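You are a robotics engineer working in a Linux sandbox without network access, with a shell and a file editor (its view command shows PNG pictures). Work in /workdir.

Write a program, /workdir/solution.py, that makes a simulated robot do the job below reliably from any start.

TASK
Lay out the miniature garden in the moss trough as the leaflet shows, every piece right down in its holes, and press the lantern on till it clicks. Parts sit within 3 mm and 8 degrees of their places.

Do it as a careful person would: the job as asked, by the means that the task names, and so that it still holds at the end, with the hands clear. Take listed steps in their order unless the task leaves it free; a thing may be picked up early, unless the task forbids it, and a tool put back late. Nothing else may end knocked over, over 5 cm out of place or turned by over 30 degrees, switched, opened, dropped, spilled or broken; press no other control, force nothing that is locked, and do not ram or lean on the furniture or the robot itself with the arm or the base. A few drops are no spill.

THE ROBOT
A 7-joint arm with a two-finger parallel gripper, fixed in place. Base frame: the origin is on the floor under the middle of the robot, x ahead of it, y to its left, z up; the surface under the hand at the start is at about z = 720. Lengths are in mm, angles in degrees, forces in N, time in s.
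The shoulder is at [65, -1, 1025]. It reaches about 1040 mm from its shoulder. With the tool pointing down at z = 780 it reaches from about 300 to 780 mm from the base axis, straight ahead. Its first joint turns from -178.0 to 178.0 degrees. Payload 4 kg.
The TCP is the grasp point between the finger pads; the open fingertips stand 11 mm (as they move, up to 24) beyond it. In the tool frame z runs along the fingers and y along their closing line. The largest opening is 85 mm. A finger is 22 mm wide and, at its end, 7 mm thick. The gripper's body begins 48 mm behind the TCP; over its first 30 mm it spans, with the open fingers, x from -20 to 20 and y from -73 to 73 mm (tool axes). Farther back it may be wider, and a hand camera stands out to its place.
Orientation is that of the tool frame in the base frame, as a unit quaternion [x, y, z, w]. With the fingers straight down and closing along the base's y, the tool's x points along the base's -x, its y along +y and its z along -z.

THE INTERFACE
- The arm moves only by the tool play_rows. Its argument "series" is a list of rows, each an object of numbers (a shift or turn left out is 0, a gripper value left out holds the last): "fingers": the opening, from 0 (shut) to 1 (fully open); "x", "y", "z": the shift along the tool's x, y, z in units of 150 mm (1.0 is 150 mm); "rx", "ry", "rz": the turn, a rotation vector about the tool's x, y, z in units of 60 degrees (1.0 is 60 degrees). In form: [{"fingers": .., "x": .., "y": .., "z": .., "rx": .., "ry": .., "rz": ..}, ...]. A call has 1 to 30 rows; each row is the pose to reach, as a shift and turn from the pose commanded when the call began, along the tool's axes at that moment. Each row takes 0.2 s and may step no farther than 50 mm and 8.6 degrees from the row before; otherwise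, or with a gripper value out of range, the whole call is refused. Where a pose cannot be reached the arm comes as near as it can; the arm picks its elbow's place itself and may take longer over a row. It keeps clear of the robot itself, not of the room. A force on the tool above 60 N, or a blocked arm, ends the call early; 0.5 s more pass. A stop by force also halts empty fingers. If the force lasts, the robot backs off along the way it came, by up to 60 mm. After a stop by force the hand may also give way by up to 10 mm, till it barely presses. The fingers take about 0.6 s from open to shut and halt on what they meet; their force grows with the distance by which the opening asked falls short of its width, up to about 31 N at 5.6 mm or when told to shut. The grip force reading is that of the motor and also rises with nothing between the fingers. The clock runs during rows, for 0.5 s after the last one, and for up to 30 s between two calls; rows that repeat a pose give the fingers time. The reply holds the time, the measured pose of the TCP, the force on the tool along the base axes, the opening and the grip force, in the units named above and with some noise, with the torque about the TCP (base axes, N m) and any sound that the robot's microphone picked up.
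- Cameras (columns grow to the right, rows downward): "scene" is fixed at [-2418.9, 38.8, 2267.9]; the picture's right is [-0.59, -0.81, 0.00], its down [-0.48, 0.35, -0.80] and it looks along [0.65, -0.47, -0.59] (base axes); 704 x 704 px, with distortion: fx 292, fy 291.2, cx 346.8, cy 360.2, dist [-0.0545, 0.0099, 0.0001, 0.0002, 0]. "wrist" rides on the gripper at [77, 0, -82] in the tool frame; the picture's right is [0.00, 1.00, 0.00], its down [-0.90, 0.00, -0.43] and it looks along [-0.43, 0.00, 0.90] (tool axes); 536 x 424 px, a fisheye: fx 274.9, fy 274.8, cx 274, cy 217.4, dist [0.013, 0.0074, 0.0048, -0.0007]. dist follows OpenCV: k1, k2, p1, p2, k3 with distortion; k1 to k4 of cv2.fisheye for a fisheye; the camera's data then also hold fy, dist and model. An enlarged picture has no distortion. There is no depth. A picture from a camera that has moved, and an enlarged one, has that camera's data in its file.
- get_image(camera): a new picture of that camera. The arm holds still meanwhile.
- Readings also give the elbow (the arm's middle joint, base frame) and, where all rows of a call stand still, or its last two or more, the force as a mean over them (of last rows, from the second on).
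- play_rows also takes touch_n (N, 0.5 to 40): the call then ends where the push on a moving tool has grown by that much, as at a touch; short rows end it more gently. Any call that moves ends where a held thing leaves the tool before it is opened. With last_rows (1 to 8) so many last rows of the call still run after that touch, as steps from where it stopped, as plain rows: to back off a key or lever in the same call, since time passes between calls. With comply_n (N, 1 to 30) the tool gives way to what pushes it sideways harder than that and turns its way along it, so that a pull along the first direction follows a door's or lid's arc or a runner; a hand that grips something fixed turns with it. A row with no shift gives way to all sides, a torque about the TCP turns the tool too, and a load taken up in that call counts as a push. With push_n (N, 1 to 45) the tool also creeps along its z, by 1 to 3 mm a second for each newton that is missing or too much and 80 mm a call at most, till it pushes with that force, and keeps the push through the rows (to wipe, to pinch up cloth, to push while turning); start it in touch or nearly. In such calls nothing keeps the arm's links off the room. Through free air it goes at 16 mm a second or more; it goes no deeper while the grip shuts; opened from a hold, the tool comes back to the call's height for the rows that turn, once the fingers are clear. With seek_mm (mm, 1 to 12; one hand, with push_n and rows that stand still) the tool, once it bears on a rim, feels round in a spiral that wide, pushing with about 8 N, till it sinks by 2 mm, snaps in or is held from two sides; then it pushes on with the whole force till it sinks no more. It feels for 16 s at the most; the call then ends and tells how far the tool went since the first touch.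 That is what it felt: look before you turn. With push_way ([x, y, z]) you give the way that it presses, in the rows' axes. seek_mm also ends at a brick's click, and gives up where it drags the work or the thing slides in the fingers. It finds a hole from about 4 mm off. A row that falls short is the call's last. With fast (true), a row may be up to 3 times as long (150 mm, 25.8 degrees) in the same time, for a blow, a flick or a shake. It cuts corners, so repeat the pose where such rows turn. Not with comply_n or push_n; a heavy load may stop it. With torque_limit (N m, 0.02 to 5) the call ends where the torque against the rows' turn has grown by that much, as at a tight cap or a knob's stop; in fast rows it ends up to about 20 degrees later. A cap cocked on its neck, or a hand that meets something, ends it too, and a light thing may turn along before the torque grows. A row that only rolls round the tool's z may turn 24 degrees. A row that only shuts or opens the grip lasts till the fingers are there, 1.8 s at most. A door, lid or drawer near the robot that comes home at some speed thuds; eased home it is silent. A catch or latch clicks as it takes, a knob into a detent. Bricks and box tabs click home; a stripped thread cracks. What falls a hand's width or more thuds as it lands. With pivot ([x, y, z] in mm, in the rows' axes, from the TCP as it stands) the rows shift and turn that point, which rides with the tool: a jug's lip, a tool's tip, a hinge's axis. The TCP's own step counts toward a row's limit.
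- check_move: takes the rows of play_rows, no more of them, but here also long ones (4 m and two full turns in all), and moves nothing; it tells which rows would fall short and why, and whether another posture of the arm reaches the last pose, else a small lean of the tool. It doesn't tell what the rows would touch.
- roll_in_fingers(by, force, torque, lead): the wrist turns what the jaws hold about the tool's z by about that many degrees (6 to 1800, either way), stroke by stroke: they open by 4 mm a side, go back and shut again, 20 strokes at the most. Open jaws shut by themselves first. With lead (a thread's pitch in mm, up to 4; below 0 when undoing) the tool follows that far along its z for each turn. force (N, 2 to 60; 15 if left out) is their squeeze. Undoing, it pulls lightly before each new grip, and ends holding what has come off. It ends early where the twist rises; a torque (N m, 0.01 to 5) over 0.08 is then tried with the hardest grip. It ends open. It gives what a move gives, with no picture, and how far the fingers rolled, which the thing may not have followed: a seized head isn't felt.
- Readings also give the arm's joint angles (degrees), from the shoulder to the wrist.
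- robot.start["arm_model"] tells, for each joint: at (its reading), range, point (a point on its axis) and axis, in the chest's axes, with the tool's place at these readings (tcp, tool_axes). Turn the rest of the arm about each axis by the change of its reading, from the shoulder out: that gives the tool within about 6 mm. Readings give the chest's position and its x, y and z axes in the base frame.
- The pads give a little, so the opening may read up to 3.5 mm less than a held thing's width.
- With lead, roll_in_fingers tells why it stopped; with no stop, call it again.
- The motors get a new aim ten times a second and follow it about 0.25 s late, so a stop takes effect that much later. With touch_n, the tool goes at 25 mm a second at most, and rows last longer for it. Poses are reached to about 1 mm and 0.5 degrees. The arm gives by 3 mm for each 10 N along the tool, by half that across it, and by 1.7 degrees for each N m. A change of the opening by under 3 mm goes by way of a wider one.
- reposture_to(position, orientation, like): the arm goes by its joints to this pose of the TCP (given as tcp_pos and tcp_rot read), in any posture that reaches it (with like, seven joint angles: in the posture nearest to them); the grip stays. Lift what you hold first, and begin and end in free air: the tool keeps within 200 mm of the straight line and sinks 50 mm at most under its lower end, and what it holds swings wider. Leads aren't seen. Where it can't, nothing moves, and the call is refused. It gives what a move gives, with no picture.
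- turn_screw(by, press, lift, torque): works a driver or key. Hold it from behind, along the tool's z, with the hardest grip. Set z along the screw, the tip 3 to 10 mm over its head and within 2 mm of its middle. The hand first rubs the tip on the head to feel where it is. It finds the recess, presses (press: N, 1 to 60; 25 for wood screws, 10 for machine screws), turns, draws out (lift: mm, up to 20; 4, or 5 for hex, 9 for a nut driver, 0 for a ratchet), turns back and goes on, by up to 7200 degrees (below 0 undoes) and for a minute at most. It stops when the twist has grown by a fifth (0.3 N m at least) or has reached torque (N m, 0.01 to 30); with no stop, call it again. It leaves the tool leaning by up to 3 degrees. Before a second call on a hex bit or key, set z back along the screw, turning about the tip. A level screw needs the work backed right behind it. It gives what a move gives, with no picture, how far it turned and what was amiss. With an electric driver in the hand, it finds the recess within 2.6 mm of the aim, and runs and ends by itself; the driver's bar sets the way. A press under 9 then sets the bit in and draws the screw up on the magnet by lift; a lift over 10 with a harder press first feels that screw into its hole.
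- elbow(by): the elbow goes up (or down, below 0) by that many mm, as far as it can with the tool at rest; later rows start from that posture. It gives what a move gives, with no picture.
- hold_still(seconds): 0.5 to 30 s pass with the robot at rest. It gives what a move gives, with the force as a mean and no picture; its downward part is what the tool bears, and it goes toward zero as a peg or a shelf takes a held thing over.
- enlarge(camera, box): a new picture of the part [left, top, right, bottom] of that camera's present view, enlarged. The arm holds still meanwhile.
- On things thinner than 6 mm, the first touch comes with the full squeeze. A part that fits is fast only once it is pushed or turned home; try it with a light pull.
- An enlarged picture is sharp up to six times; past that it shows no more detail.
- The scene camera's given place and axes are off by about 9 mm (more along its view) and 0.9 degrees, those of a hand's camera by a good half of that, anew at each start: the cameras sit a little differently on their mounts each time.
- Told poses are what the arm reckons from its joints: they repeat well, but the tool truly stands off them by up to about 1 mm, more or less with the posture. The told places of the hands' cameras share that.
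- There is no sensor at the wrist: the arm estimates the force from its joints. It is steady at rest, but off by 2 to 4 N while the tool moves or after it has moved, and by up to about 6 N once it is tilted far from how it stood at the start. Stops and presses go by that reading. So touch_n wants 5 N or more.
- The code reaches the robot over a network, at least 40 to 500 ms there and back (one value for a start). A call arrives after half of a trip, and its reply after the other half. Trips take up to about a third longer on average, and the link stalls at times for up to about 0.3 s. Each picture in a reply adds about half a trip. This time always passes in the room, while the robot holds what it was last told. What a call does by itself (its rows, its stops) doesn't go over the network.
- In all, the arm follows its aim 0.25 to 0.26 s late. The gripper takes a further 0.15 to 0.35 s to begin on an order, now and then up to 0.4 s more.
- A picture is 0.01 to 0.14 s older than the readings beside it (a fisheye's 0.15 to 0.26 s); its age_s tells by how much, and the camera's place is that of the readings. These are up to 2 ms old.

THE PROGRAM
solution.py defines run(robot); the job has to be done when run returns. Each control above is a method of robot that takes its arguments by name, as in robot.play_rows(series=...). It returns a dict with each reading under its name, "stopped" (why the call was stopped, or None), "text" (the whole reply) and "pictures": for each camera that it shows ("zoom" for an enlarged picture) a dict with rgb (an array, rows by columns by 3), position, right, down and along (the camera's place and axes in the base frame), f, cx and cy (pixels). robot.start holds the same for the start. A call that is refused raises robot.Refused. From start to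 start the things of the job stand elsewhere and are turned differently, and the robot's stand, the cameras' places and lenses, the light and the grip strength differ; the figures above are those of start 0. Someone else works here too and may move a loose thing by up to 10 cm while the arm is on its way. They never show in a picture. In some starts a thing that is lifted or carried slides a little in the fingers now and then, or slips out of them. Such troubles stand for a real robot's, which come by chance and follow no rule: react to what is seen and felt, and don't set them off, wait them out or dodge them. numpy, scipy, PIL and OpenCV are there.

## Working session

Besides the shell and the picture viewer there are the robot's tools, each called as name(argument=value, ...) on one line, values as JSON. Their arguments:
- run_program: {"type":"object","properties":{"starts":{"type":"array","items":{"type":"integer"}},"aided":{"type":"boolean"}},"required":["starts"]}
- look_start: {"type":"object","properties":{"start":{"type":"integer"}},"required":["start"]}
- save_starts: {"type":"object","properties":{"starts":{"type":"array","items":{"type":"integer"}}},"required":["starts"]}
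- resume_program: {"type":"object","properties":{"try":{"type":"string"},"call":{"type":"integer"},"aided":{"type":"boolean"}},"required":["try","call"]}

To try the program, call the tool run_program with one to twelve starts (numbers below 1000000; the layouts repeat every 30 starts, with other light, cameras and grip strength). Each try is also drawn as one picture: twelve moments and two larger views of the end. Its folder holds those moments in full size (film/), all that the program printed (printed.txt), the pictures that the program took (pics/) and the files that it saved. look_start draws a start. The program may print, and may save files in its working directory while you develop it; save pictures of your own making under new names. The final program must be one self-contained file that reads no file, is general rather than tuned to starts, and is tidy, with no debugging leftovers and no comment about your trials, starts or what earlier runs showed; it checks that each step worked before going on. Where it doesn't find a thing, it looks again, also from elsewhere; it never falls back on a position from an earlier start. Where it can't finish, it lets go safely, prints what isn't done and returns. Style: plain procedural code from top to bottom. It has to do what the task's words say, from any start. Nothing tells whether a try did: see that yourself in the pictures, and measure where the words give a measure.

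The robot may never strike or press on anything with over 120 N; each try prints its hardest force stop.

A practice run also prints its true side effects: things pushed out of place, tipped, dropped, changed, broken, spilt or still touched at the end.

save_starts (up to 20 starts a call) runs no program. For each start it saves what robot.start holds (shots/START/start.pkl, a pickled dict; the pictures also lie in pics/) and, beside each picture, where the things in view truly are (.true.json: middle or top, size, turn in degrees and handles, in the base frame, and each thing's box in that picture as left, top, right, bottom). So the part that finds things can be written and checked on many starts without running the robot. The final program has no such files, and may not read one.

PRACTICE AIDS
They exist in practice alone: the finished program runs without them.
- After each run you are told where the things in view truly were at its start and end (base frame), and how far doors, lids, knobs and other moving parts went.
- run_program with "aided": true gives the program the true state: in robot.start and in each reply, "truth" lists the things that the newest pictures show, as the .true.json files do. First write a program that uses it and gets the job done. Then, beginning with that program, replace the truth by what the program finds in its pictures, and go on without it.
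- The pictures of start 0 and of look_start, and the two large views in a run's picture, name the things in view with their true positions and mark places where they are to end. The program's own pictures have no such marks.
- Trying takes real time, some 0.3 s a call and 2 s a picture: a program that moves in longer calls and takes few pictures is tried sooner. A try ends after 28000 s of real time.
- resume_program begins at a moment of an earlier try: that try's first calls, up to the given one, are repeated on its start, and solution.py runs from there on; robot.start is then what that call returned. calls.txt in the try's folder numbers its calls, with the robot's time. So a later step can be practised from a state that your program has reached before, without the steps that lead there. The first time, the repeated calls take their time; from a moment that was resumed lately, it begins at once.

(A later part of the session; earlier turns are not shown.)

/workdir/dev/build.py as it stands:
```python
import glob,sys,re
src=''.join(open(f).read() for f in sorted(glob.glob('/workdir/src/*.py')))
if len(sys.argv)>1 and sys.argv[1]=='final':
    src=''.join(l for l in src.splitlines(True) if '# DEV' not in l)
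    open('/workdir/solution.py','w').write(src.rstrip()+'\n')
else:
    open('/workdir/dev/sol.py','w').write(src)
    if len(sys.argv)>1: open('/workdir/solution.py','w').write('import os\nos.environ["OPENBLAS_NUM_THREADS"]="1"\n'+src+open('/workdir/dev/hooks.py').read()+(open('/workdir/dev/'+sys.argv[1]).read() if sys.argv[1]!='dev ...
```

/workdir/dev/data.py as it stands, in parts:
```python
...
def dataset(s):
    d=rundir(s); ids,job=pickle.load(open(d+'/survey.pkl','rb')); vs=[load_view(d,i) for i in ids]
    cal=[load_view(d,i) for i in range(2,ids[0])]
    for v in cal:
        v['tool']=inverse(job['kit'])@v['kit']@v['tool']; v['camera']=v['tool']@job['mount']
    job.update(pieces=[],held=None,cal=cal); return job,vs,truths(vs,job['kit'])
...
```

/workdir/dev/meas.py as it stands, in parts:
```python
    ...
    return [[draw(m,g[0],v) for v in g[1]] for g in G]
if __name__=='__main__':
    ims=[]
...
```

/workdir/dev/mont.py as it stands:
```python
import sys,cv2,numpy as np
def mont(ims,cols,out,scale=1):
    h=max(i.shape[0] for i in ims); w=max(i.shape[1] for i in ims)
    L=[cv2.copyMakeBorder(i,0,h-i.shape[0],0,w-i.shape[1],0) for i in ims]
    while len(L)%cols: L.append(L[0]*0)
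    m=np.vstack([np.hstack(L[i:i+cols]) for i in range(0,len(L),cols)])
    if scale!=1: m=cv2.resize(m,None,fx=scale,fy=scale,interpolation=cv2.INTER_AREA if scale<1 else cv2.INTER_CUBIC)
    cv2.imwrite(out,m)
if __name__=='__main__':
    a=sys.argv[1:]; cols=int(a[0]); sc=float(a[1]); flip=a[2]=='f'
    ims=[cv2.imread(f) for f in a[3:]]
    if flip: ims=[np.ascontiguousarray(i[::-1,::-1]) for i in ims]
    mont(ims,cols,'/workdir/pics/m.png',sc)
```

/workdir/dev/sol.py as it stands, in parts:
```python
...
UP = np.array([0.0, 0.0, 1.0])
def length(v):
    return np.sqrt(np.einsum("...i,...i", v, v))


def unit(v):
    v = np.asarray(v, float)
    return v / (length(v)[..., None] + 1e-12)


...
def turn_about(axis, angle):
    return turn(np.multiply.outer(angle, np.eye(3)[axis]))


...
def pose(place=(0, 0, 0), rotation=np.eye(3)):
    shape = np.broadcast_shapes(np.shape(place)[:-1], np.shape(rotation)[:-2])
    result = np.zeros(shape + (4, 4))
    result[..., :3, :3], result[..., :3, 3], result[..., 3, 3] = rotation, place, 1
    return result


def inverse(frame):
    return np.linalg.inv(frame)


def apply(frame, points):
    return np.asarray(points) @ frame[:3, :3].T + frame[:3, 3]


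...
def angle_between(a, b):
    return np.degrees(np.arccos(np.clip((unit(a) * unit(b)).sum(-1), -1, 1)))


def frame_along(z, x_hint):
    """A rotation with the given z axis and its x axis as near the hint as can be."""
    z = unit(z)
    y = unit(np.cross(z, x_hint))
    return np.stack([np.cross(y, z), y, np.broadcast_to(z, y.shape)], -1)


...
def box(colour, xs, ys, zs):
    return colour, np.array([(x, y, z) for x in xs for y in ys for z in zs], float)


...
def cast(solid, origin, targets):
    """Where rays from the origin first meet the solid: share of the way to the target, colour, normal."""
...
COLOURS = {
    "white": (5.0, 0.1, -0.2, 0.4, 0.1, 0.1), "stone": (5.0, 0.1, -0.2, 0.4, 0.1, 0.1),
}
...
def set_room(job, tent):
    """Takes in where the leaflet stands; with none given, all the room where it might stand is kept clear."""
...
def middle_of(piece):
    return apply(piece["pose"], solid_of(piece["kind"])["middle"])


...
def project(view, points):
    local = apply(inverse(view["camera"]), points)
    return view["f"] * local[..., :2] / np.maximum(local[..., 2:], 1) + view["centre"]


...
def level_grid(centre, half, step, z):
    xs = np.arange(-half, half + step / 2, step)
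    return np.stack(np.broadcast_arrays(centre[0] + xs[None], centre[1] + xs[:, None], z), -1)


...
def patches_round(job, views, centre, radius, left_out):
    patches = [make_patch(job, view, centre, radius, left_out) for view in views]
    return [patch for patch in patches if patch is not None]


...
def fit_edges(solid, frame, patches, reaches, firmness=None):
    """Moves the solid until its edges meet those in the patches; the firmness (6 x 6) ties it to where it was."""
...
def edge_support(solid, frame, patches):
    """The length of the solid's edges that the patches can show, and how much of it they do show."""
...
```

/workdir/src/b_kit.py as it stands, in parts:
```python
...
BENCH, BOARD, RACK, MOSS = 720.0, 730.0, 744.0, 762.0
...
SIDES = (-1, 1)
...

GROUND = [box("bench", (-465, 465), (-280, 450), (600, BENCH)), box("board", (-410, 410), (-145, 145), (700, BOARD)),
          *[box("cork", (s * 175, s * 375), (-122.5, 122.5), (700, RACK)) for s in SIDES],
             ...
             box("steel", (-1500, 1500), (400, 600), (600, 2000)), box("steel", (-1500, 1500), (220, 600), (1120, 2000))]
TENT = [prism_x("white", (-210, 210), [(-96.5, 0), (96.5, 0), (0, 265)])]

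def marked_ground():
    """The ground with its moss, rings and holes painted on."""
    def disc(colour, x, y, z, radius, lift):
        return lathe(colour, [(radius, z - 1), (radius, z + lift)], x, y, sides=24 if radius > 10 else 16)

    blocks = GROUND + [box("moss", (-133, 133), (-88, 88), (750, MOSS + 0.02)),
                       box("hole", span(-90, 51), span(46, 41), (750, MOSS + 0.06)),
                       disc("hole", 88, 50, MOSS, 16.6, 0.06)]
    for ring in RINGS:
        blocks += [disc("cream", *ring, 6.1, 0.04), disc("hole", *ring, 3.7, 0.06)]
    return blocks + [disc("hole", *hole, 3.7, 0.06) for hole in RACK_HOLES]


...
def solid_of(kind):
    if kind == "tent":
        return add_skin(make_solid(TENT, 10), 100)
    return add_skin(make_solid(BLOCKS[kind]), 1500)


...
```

View /workdir/pics/m.png

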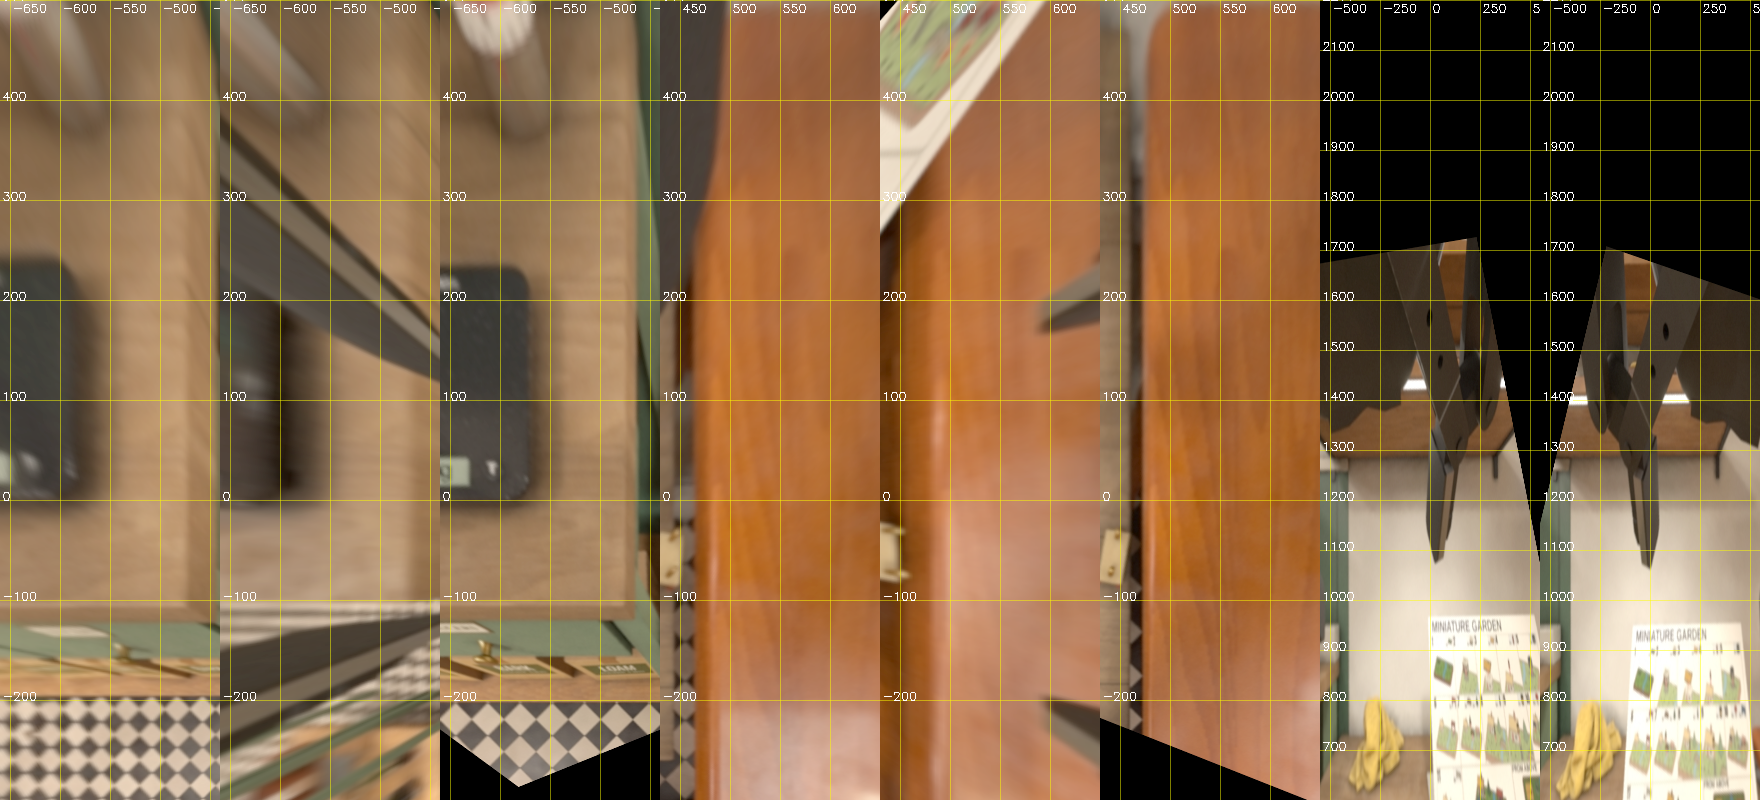

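```bash
cd /workdir && python3 - <<'E'
s=open('src/b_kit.py').read()
a=s.index('GROUND = ['); b=s.index('TENT = [')
s=s[:a]+'''GROUND = [box("bench", (-465, 465), (-260, 490), (600, BENCH)), box("board", (-410, 410), (-145, 145), (700, BOARD)),
          *[box("cork", (s * 175, s * 375), (-122.5, 122.5), (700, RACK)) for s in SIDES],
          box("rim", (-139, 139), (-94, 94), (700, MOSS))]
# Room to keep out of: the counter and the next table, what stands on them, the cloth, the wall and its shelf.
FURNITURE = [box("any", (-1500, -475), (-110, 600), (600, 880)), box("any", (-1500, -535), (-150, 600), (600, 960)),
             box("any", (475, 1500), (-900, 600), (600, 752)), box("any", (630, 1500), (-900, 600), (600, 1050)),
             box("any", (-400, -140), (320, 600), (600, 790)),
             box("any", (-1500, 1500), (480, 600), (600, 2000)), box("any", (-1500, 1500), (220, 600), (1220, 2000))]
'''+s[b:]
s=s.replace('''                       disc("hole", 88, 50, MOSS, 16.6, 0.06)]''','''                       disc("hole", 88, 50, MOSS, 16.6, 0.06), box("any", (7, 42), (-88, 88), (750, MOSS + 0.03))]''')
open('src/b_kit.py','w').write(s)
E
python3 dev/build.py; cat > dev/gt.py <<'E'
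from data import *
def best_views(job,vs,c,r,left,n=4):
    ok=[v for v in vs if (abs(project(v,c)-268)<262).all()]; ok.sort(key=lambda v:length(v['camera'][:3,3]-c)/v['f'])
    return patches_round(job,ok[:n],c,r,left)
if __name__=='__main__':
  for s in map(int,sys.argv[1:]):
    job,vs,TT=dataset(s); set_room(job,None); out=[]
    for t in TT:
        if t['kind']=='tent': continue
        m=solid_of(t['kind']); P=best_views(job,vs+job['cal'],t['c'],m['radius']+12,None); C=[]
        if t['tilt']<4: Rs=[turn_about(2,t['yaw'])]
        else:
            Rs=[]
            for a in range(0,360,15):
                up=turn_about(2,t['yaw']+a)@turn_about(1,t['tilt']+.01)@UP; side=turn_about(2,t['yaw']+90)[:,0]; x=unit(np.cross(side,up)); x*=np.sign(x@turn_about(2,t['yaw'])[:,0]); Rs.append(frame_along(up,x))
        for R in Rs:
            T=fit_edges(m,pose(t['c']-R@m['middle'],R),P,(3,2,1.5),np.diag([20,20,20,0,0,0])); a,b=edge_support(m,T,P); C.append((b/(a+1)-abs(angle_between(T[:3,2],UP)-t['tilt'])*.01,T))
        sc,T=max(C,key=lambda c:c[0]); T=fit_edges(m,T,P,(1.5,1,1)); out.append(dict(t,pose=T,sc=sc))
    print(s,' '.join('%s %.2f/%.1f/%.0f'%(o['kind'][:4],o['sc'],length(middle_of(o)-o['c']),angle_between(o['pose'][:3,2],UP)-o['tilt']) for o in out),flush=True)
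    pickle.dump(out,open(f'/workdir/dev/gt/{s}.pkl','wb'))
E
mkdir -p dev/gt; rm dev/fit_*.pkl; cd dev; time (python3 gt.py 0 1 2 3 4 5 6 & python3 gt.py 7 8 9 10 11 12; wait)
```

```text
7 cott 0.56/1.0/0 well 0.59/0.4/0 cano 0.56/1.1/0 brid 0.59/0.4/-1 fir 0.56/1.6/0 seat 0.61/0.5/1 post 0.57/2.5/0 fenc 0.45/0.4/0 fenc 0.46/1.2/0 fenc 0.49/0.5/0 toad 0.61/0.4/1 toad 0.63/0.6/1 roof 0.59/0.7/0 chim 0.52/0.7/2 lant 0.68/0.7/0
0 cott 0.59/1.5/-0 well 0.60/2.0/0 cano 0.61/1.5/-0 brid 0.68/0.7/1 fir 0.65/1.0/1 seat 0.66/0.8/0 post 0.64/1.0/0 fenc 0.47/0.9/0 fenc 0.48/1.3/0 fenc 0.60/0.8/0 toad 0.65/0.8/2 toad 0.67/0.7/0 roof 0.59/1.9/-0 chim 0.60/1.0/1 lant 0.71/1.6/1
8 cott 0.68/1.2/-0 well 0.75/1.0/0 cano 0.70/0.8/0 brid 0.70/1.1/2 fir 0.74/1.5/1 seat 0.69/0.8/-0 post 0.72/0.6/0 fenc 0.56/0.4/0 fenc 0.56/0.5/0 fenc 0.58/0.4/0 toad 0.71/0.1/1 toad 0.70/0.7/1 roof 0.72/1.1/0 chim 0.64/1.0/1 lant 0.80/0.4/1
1 cott 0.50/0.4/0 well 0.52/1.4/5 cano 0.45/0.6/1 brid 0.52/1.6/-0 fir 0.57/0.7/1 seat 0.55/2.6/0 post 0.51/0.9/1 fenc 0.34/0.9/1 fenc 0.35/1.1/0 fenc 0.33/0.7/1 toad 0.49/0.6/3 toad 0.43/2.2/4 roof 0.58/0.9/0 chim 0.46/0.8/1 lant 0.52/0.8/2
9 cott 0.54/1.5/0 well 0.63/0.8/0 cano 0.43/1.6/-0 brid 0.54/0.3/-1 fir 0.54/1.0/1 seat 0.50/1.2/1 post 0.53/1.3/1 fenc 0.40/0.8/0 fenc 0.44/1.6/0 fenc 0.43/1.2/0 toad 0.53/1.3/2 toad 0.51/1.0/1 roof 0.55/1.4/0 chim 0.49/1.2/2 lant 0.59/0.9/2
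2 cott 0.60/0.8/0 well 0.68/0.7/0 cano 0.62/1.4/-0 brid 0.63/0.9/0 fir 0.62/1.1/0 seat 0.44/0.9/4 post 0.68/0.2/0 fenc 0.43/0.3/1 fenc 0.43/0.5/0 fenc 0.51/0.4/0 toad 0.63/1.2/0 toad 0.67/0.7/3 roof 0.61/0.5/1 chim 0.57/0.8/2 lant 0.69/0.7/0
10 cott 0.67/0.9/1 well 0.69/0.6/1 cano 0.66/1.1/0 brid 0.67/0.6/1 fir 0.64/1.1/0 seat 0.63/0.4/-1 post 0.61/0.9/0 fenc 0.46/0.7/0 fenc 0.48/1.3/0 fenc 0.51/0.7/0 toad 0.67/0.4/1 toad 0.65/0.9/0 roof 0.59/0.7/-0 chim 0.57/0.9/2 lant 0.70/0.6/1
3 cott 0.48/0.9/0 well 0.49/1.5/3 cano 0.50/1.4/-1 brid 0.37/0.4/3 fir 0.51/0.6/3 seat 0.43/1.7/-2 post 0.37/1.4/1 fenc 0.32/0.4/1 fenc 0.29/1.9/1 fenc 0.32/1.3/0 toad 0.47/1.0/3 toad 0.52/1.1/1 roof 0.46/1.9/-1 chim 0.42/1.8/1 lant 0.45/1.2/0
4 cott 0.62/0.7/0 well 0.61/0.6/0 cano 0.56/0.7/-1 brid 0.55/0.9/0 fir 0.56/1.3/0 seat 0.58/0.9/-1 post 0.56/1.3/1 fenc 0.42/0.8/1 fenc 0.36/1.0/1 fenc 0.41/0.9/1 toad 0.45/6.1/5 toad 0.57/1.2/3 roof 0.54/0.9/1 chim 0.47/1.0/2 lant 0.63/1.2/5
11 cott 0.55/1.6/-0 well 0.67/1.1/1 cano 0.59/1.1/1 brid 0.61/0.6/0 fir 0.64/0.6/0 seat 0.62/1.4/0 post 0.66/0.7/0 fenc 0.46/0.8/0 fenc 0.43/0.8/1 fenc 0.51/0.7/0 toad 0.59/1.1/1 toad 0.57/0.9/1 roof 0.55/1.3/0 chim 0.54/0.6/2 lant 0.64/0.7/1
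5 cott 0.62/1.9/1 well 0.65/1.0/5 cano 0.55/1.4/1 brid 0.57/1.6/-0 fir 0.51/1.6/0 seat 0.55/1.2/2 post 0.63/0.8/1 fenc 0.38/1.9/0 fenc 0.37/1.6/1 fenc 0.41/1.4/1 toad 0.51/1.3/2 toad 0.54/1.3/1 roof 0.66/0.8/0 chim 0.48/1.4/1 lant 0.64/0.7/2
12 cott 0.46/1.7/-0 well 0.60/1.4/3 cano 0.31/1.4/1 brid 0.58/0.9/0 fir 0.63/1.0/0 seat 0.40/0.6/-1 post 0.43/1.3/-0 fenc 0.42/0.2/1 fenc 0.42/0.9/0 fenc 0.40/0.8/0 toad 0.60/0.4/2 toad 0.53/0.3/1 roof 0.51/0.9/-1 chim 0.49/0.8/4 lant 0.60/0.9/0
6 cott 0.51/0.2/-0 well 0.59/1.0/-1 cano 0.37/0.7/-2 brid 0.55/0.9/1 fir 0.52/0.9/0 seat 0.58/1.1/0 post 0.60/5.2/0 fenc 0.34/0.5/1 fenc 0.33/0.7/2 fenc 0.38/0.8/0 toad 0.55/0.5/1 toad 0.54/0.9/1 roof 0.50/0.9/0 chim 0.49/1.1/2 lant 0.58/1.0/4
real	0m19.686s
user	0m36.034s
sys	0m0.196s
```

```bash
cd /workdir/dev && cat > col.py <<'E'
from data import *
from gt import best_views
N=list(COLOURS); rec=[]; rng=np.random.default_rng(0)
for f in sorted(glob.glob('gt/*.pkl')):
    s=int(f[3:-4]); job,vs,_=dataset(s); set_room(job,None); G=job['pieces']=pickle.load(open(f,'rb'))
    for g in G+[None]:
        if g is not None and g['sc']<.33: continue
        c=middle_of(g) if g else np.array([0,0,762.]); r=solid_of(g['kind'])['radius']+25 if g else 110
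        for p in best_views(job,vs+job['cal'],c,r,g,3):
            lab=p['behind'].copy(); lab[p['depth']<5]=-1; fg=np.zeros(lab.shape,bool); nz=np.ones(lab.shape)
            if g:
                B=inverse(g['pose']); grid=apply(p['camera'],level_grid((0,0),p['centre'][0],1,p['f'])).reshape(-1,3)
                d,col,n=cast(solid_of(g['kind']),apply(B,p['camera'][:3,3]),apply(B,grid)); fg=(d.reshape(lab.shape)*p['f']<p['depth'])&(col.reshape(lab.shape)>=0); lab[fg]=col.reshape(lab.shape)[fg]; nz[fg]=(n@g['pose'][2,:3]).reshape(lab.shape)[fg]
            l=lab.astype('f'); pure=(cv2.erode(l,np.ones((3,3)))==cv2.dilate(l,np.ones((3,3))))&(lab>=0)
            rec.append((s,g and g['kind'],{N[m]:(np.c_[p['looks'][pure&(lab==m)],nz[pure&(lab==m)]][rng.permutation((pure&(lab==m)).sum())[:300]],(pure&(lab==m)).sum(),(fg&(lab==m)).any()) for m in np.unique(lab[pure])}))
pickle.dump(rec,open('/tmp/col.pkl','wb'))
E
cat > col2.py <<'E'
from data import *
rec=pickle.load(open('/tmp/col.pkl','rb')); BG=['bench','board','cork','moss']
off=np.zeros((len(rec),3))
for it in range(8):
    mu={m:np.median(np.concatenate([r[2][m][0][:,:3]-o for r,o in zip(rec,off) if m in r[2]]),0) for m in BG}
    for i,r in enumerate(rec):
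        x=[(np.median(r[2][m][0][:,:3],0)-mu[m],r[2][m][1]) for m in BG if m in r[2]]
        if x: off[i]=np.average([a for a,_ in x],0,[b for _,b in x])
S=np.array([r[0] for r in rec]); goff=off.copy()
for s in np.unique(S): print(s,off[S==s].mean(0),off[S==s].std(0)); goff[S==s,1:]=off[S==s,1:].mean(0)
im=np.zeros((900,1800,3),'u1')+255
for m in COLOURS:
    x=[(r[2][m][0][:,:3]-o,r[2][m][0][:,:3]-g,r[2][m][0][:,3]) for r,o,g in zip(rec,off,goff) if m in r[2]]
    if not x: continue
    a,b,nz=map(np.concatenate,zip(*x)); q=np.percentile(a,[16,50,84],0); qb=np.percentile(b,[16,50,84],0)
    k=(abs(a-q[1])<1.5*(q[2]-q[0])).all(1); sl=np.polyfit(a[k,0],a[k,1:],1)[0]; res=a[k,1:]-q[1,1:]-np.outer(a[k,0]-q[1,0],sl)
    print('%-7s'%m,len(a),q[1],(q[2]-q[0])/2,'glob',((qb[2]-qb[0])/2)[1:],'slope',sl,'res',res.std(0),np.corrcoef(res.T)[0,1].round(2),'nz',np.polyfit(nz+1e-3*np.random.randn(len(nz)),a[:,0],1)[0].round(2))
    L=q[1]; g=L[0]-(L[1]+L[2])/4.5; col=np.clip(np.exp([g+L[2]/1.5,g,g+L[1]/1.5])-15,0,215).tolist()
    for p in a[np.random.permutation(len(a))[:500]]:
        cv2.circle(im,(int(350+p[1]*300),int(250-p[2]*300)),1,col,-1); cv2.circle(im,(int(1350+(p[1]-p[2])*170),int(1700-p[0]*280)),1,col,-1)
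    cv2.putText(im,m,(int(350+L[1]*300),int(250-L[2]*300)),0,.5,(255,0,0)); cv2.putText(im,m,(int(1350+(L[1]-L[2])*170),int(1700-L[0]*280)),0,.5,(255,0,0))
cv2.imwrite('/workdir/pics/m.png',im)
E
time python3 col.py; python3 col2.py
```

```text
0 [0.04 0.04 0.03] [0.14 0.01 0.02]
1 [-0.06 -0.11  0.06] [0.09 0.01 0.02]
2 [-0.02 -0.03  0.03] [0.1  0.01 0.02]
3 [ 0.03 -0.01  0.02] [0.1  0.01 0.02]
4 [ 0.1   0.03 -0.01] [0.08 0.01 0.02]
5 [ 0.08 -0.   -0.  ] [0.09 0.01 0.02]
6 [-0.01 -0.01  0.02] [0.13 0.01 0.02]
7 [ 0.    0.02 -0.01] [0.09 0.01 0.02]
8 [ 0.14  0.01 -0.  ] [0.05 0.01 0.02]
9 [0.   0.01 0.03] [0.13 0.01 0.02]
10 [ 0.01  0.02 -0.02] [0.11 0.01 0.02]
11 [-0.01 -0.01  0.  ] [0.13 0.01 0.02]
12 [-0.1   0.02  0.  ] [0.14 0.01 0.02]
white   52026 [ 5.07  0.12 -0.21] [0.19 0.05 0.05] glob [0.05 0.05] slope [-0.14  0.16] res [0.04 0.04] -0.81 nz 0.1
stone   19503 [ 4.65  0.12 -0.22] [0.29 0.05 0.05] glob [0.05 0.04] slope [-0.14  0.1 ] res [0.03 0.03] -0.63 nz 0.26
red     27010 [ 4.58  1.37 -0.23] [0.21 0.24 0.09] glob [0.24 0.08] slope [-0.73  0.35] res [0.16 0.05] 0.1 nz 0.25
glass   919 [ 4.59  0.04 -0.09] [0.32 0.15 0.14] glob [0.15 0.14] slope [ 0.22 -0.21] res [0.11 0.1 ] -0.94 nz 0.28
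thatch  11578 [ 4.72  0.39 -0.97] [0.16 0.03 0.04] glob [0.03 0.03] slope [-0.16 -0.  ] res [0.02 0.04] -0.23 nz 0.3
brown   6357 [ 4.37  0.48 -0.44] [0.23 0.1  0.14] glob [0.1  0.15] slope [-0.25  0.35] res [0.07 0.09] -0.75 nz 0.31
brick   4667 [ 4.49  0.59 -0.4 ] [0.18 0.17 0.05] glob [0.17 0.05] slope [-0.62  0.17] res [0.11 0.04] 0.09 nz 0.04
clay    1087 [ 4.68  0.87 -0.67] [0.14 0.05 0.04] glob [0.05 0.03] slope [-0.31  0.12] res [0.02 0.03] -0.25 nz 0.23
water   11018 [ 4.25 -0.33  0.13] [0.12 0.09 0.05] glob [0.09 0.05] slope [ 0.25 -0.06] res [0.08 0.04] -0.81 nz 0.36
brass   4470 [ 4.57  0.43 -1.04] [0.4  0.13 0.22] glob [0.13 0.22] slope [-0.28  0.45] res [0.07 0.16] -0.67 nz 0.45
tan     12489 [ 4.89  0.3  -0.55] [0.21 0.04 0.03] glob [0.04 0.04] slope [-0.16  0.08] res [0.02 0.03] -0.28 nz 0.34
green   10802 [ 3.73 -0.63 -0.81] [0.19 0.13 0.1 ] glob [0.13 0.1 ] slope [-0.43 -0.24] res [0.09 0.09] 0.64 nz -0.0
black   19131 [ 3.93  0.1  -0.14] [0.26 0.1  0.11] glob [0.1  0.11] slope [-0.2   0.22] res [0.08 0.09] -0.75 nz 0.25
amber   784 [ 4.68  0.47 -1.34] [0.07 0.03 0.1 ] glob [0.03 0.11] slope [-0.32  0.52] res [0.02 0.09] -0.46 nz 0.0
blue    11985 [ 4.58 -0.46  0.36] [0.25 0.1  0.06] glob [0.09 0.05] slope [-0.05  0.01] res [0.09 0.05] -0.86 nz 0.42
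tile    9615 [ 4.55  0.94 -0.35] [0.21 0.14 0.11] glob [0.13 0.11] slope [-0.23  0.33] res [0.12 0.07] -0.3 nz 0.3
cream   936 [ 5.05  0.17 -0.54] [0.11 0.02 0.04] glob [0.02 0.03] slope [-0.07  0.13] res [0.02 0.03] -0.04 nz -5.48
bench   118172 [ 4.54  0.33 -0.41] [0.13 0.02 0.03] glob [0.02 0.04] slope [ 0.01 -0.05] res [0.02 0.03] -0.29 nz 0.69
board   159244 [ 4.85  0.29 -0.54] [0.17 0.02 0.03] glob [0.03 0.03] slope [-0.09 -0.02] res [0.02 0.03] -0.21 nz -0.79
cork    134862 [ 4.98  0.39 -0.55] [0.1  0.02 0.03] glob [0.03 0.03] slope [-0.15  0.14] res [0.02 0.03] -0.57 nz 0.38
moss    19221 [ 4.21 -0.3  -1.3 ] [0.19 0.08 0.24] glob [0.08 0.24] slope [ 0.1  -0.08] res [0.07 0.22] 0.54 nz 0.98
rim     24872 [ 4.63  0.85 -0.69] [0.21 0.03 0.05] glob [0.03 0.03] slope [-0.08 -0.1 ] res [0.02 0.04] -0.03 nz 2.47
hole    13291 [ 3.98  0.03 -0.14] [0.44 0.05 0.19] glob [0.05 0.21] slope [-0.01  0.02] res [0.03 0.06] 0.36 nz 9.26
steel   25858 [ 4.02  0.17 -0.22] [0.5  0.11 0.14] glob [0.11 0.13] slope [ 0.04 -0.08] res [0.09 0.12] -0.79 nz 1.16
any     38569 [ 4.32  0.18 -0.47] [0.52 0.71 0.63] glob [0.72 0.65] slope [-0.65  0.51] res [0.49 0.45] -0.57 nz -1.54
real	0m10.098s
user	0m10.035s
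sys	0m0.060s
```

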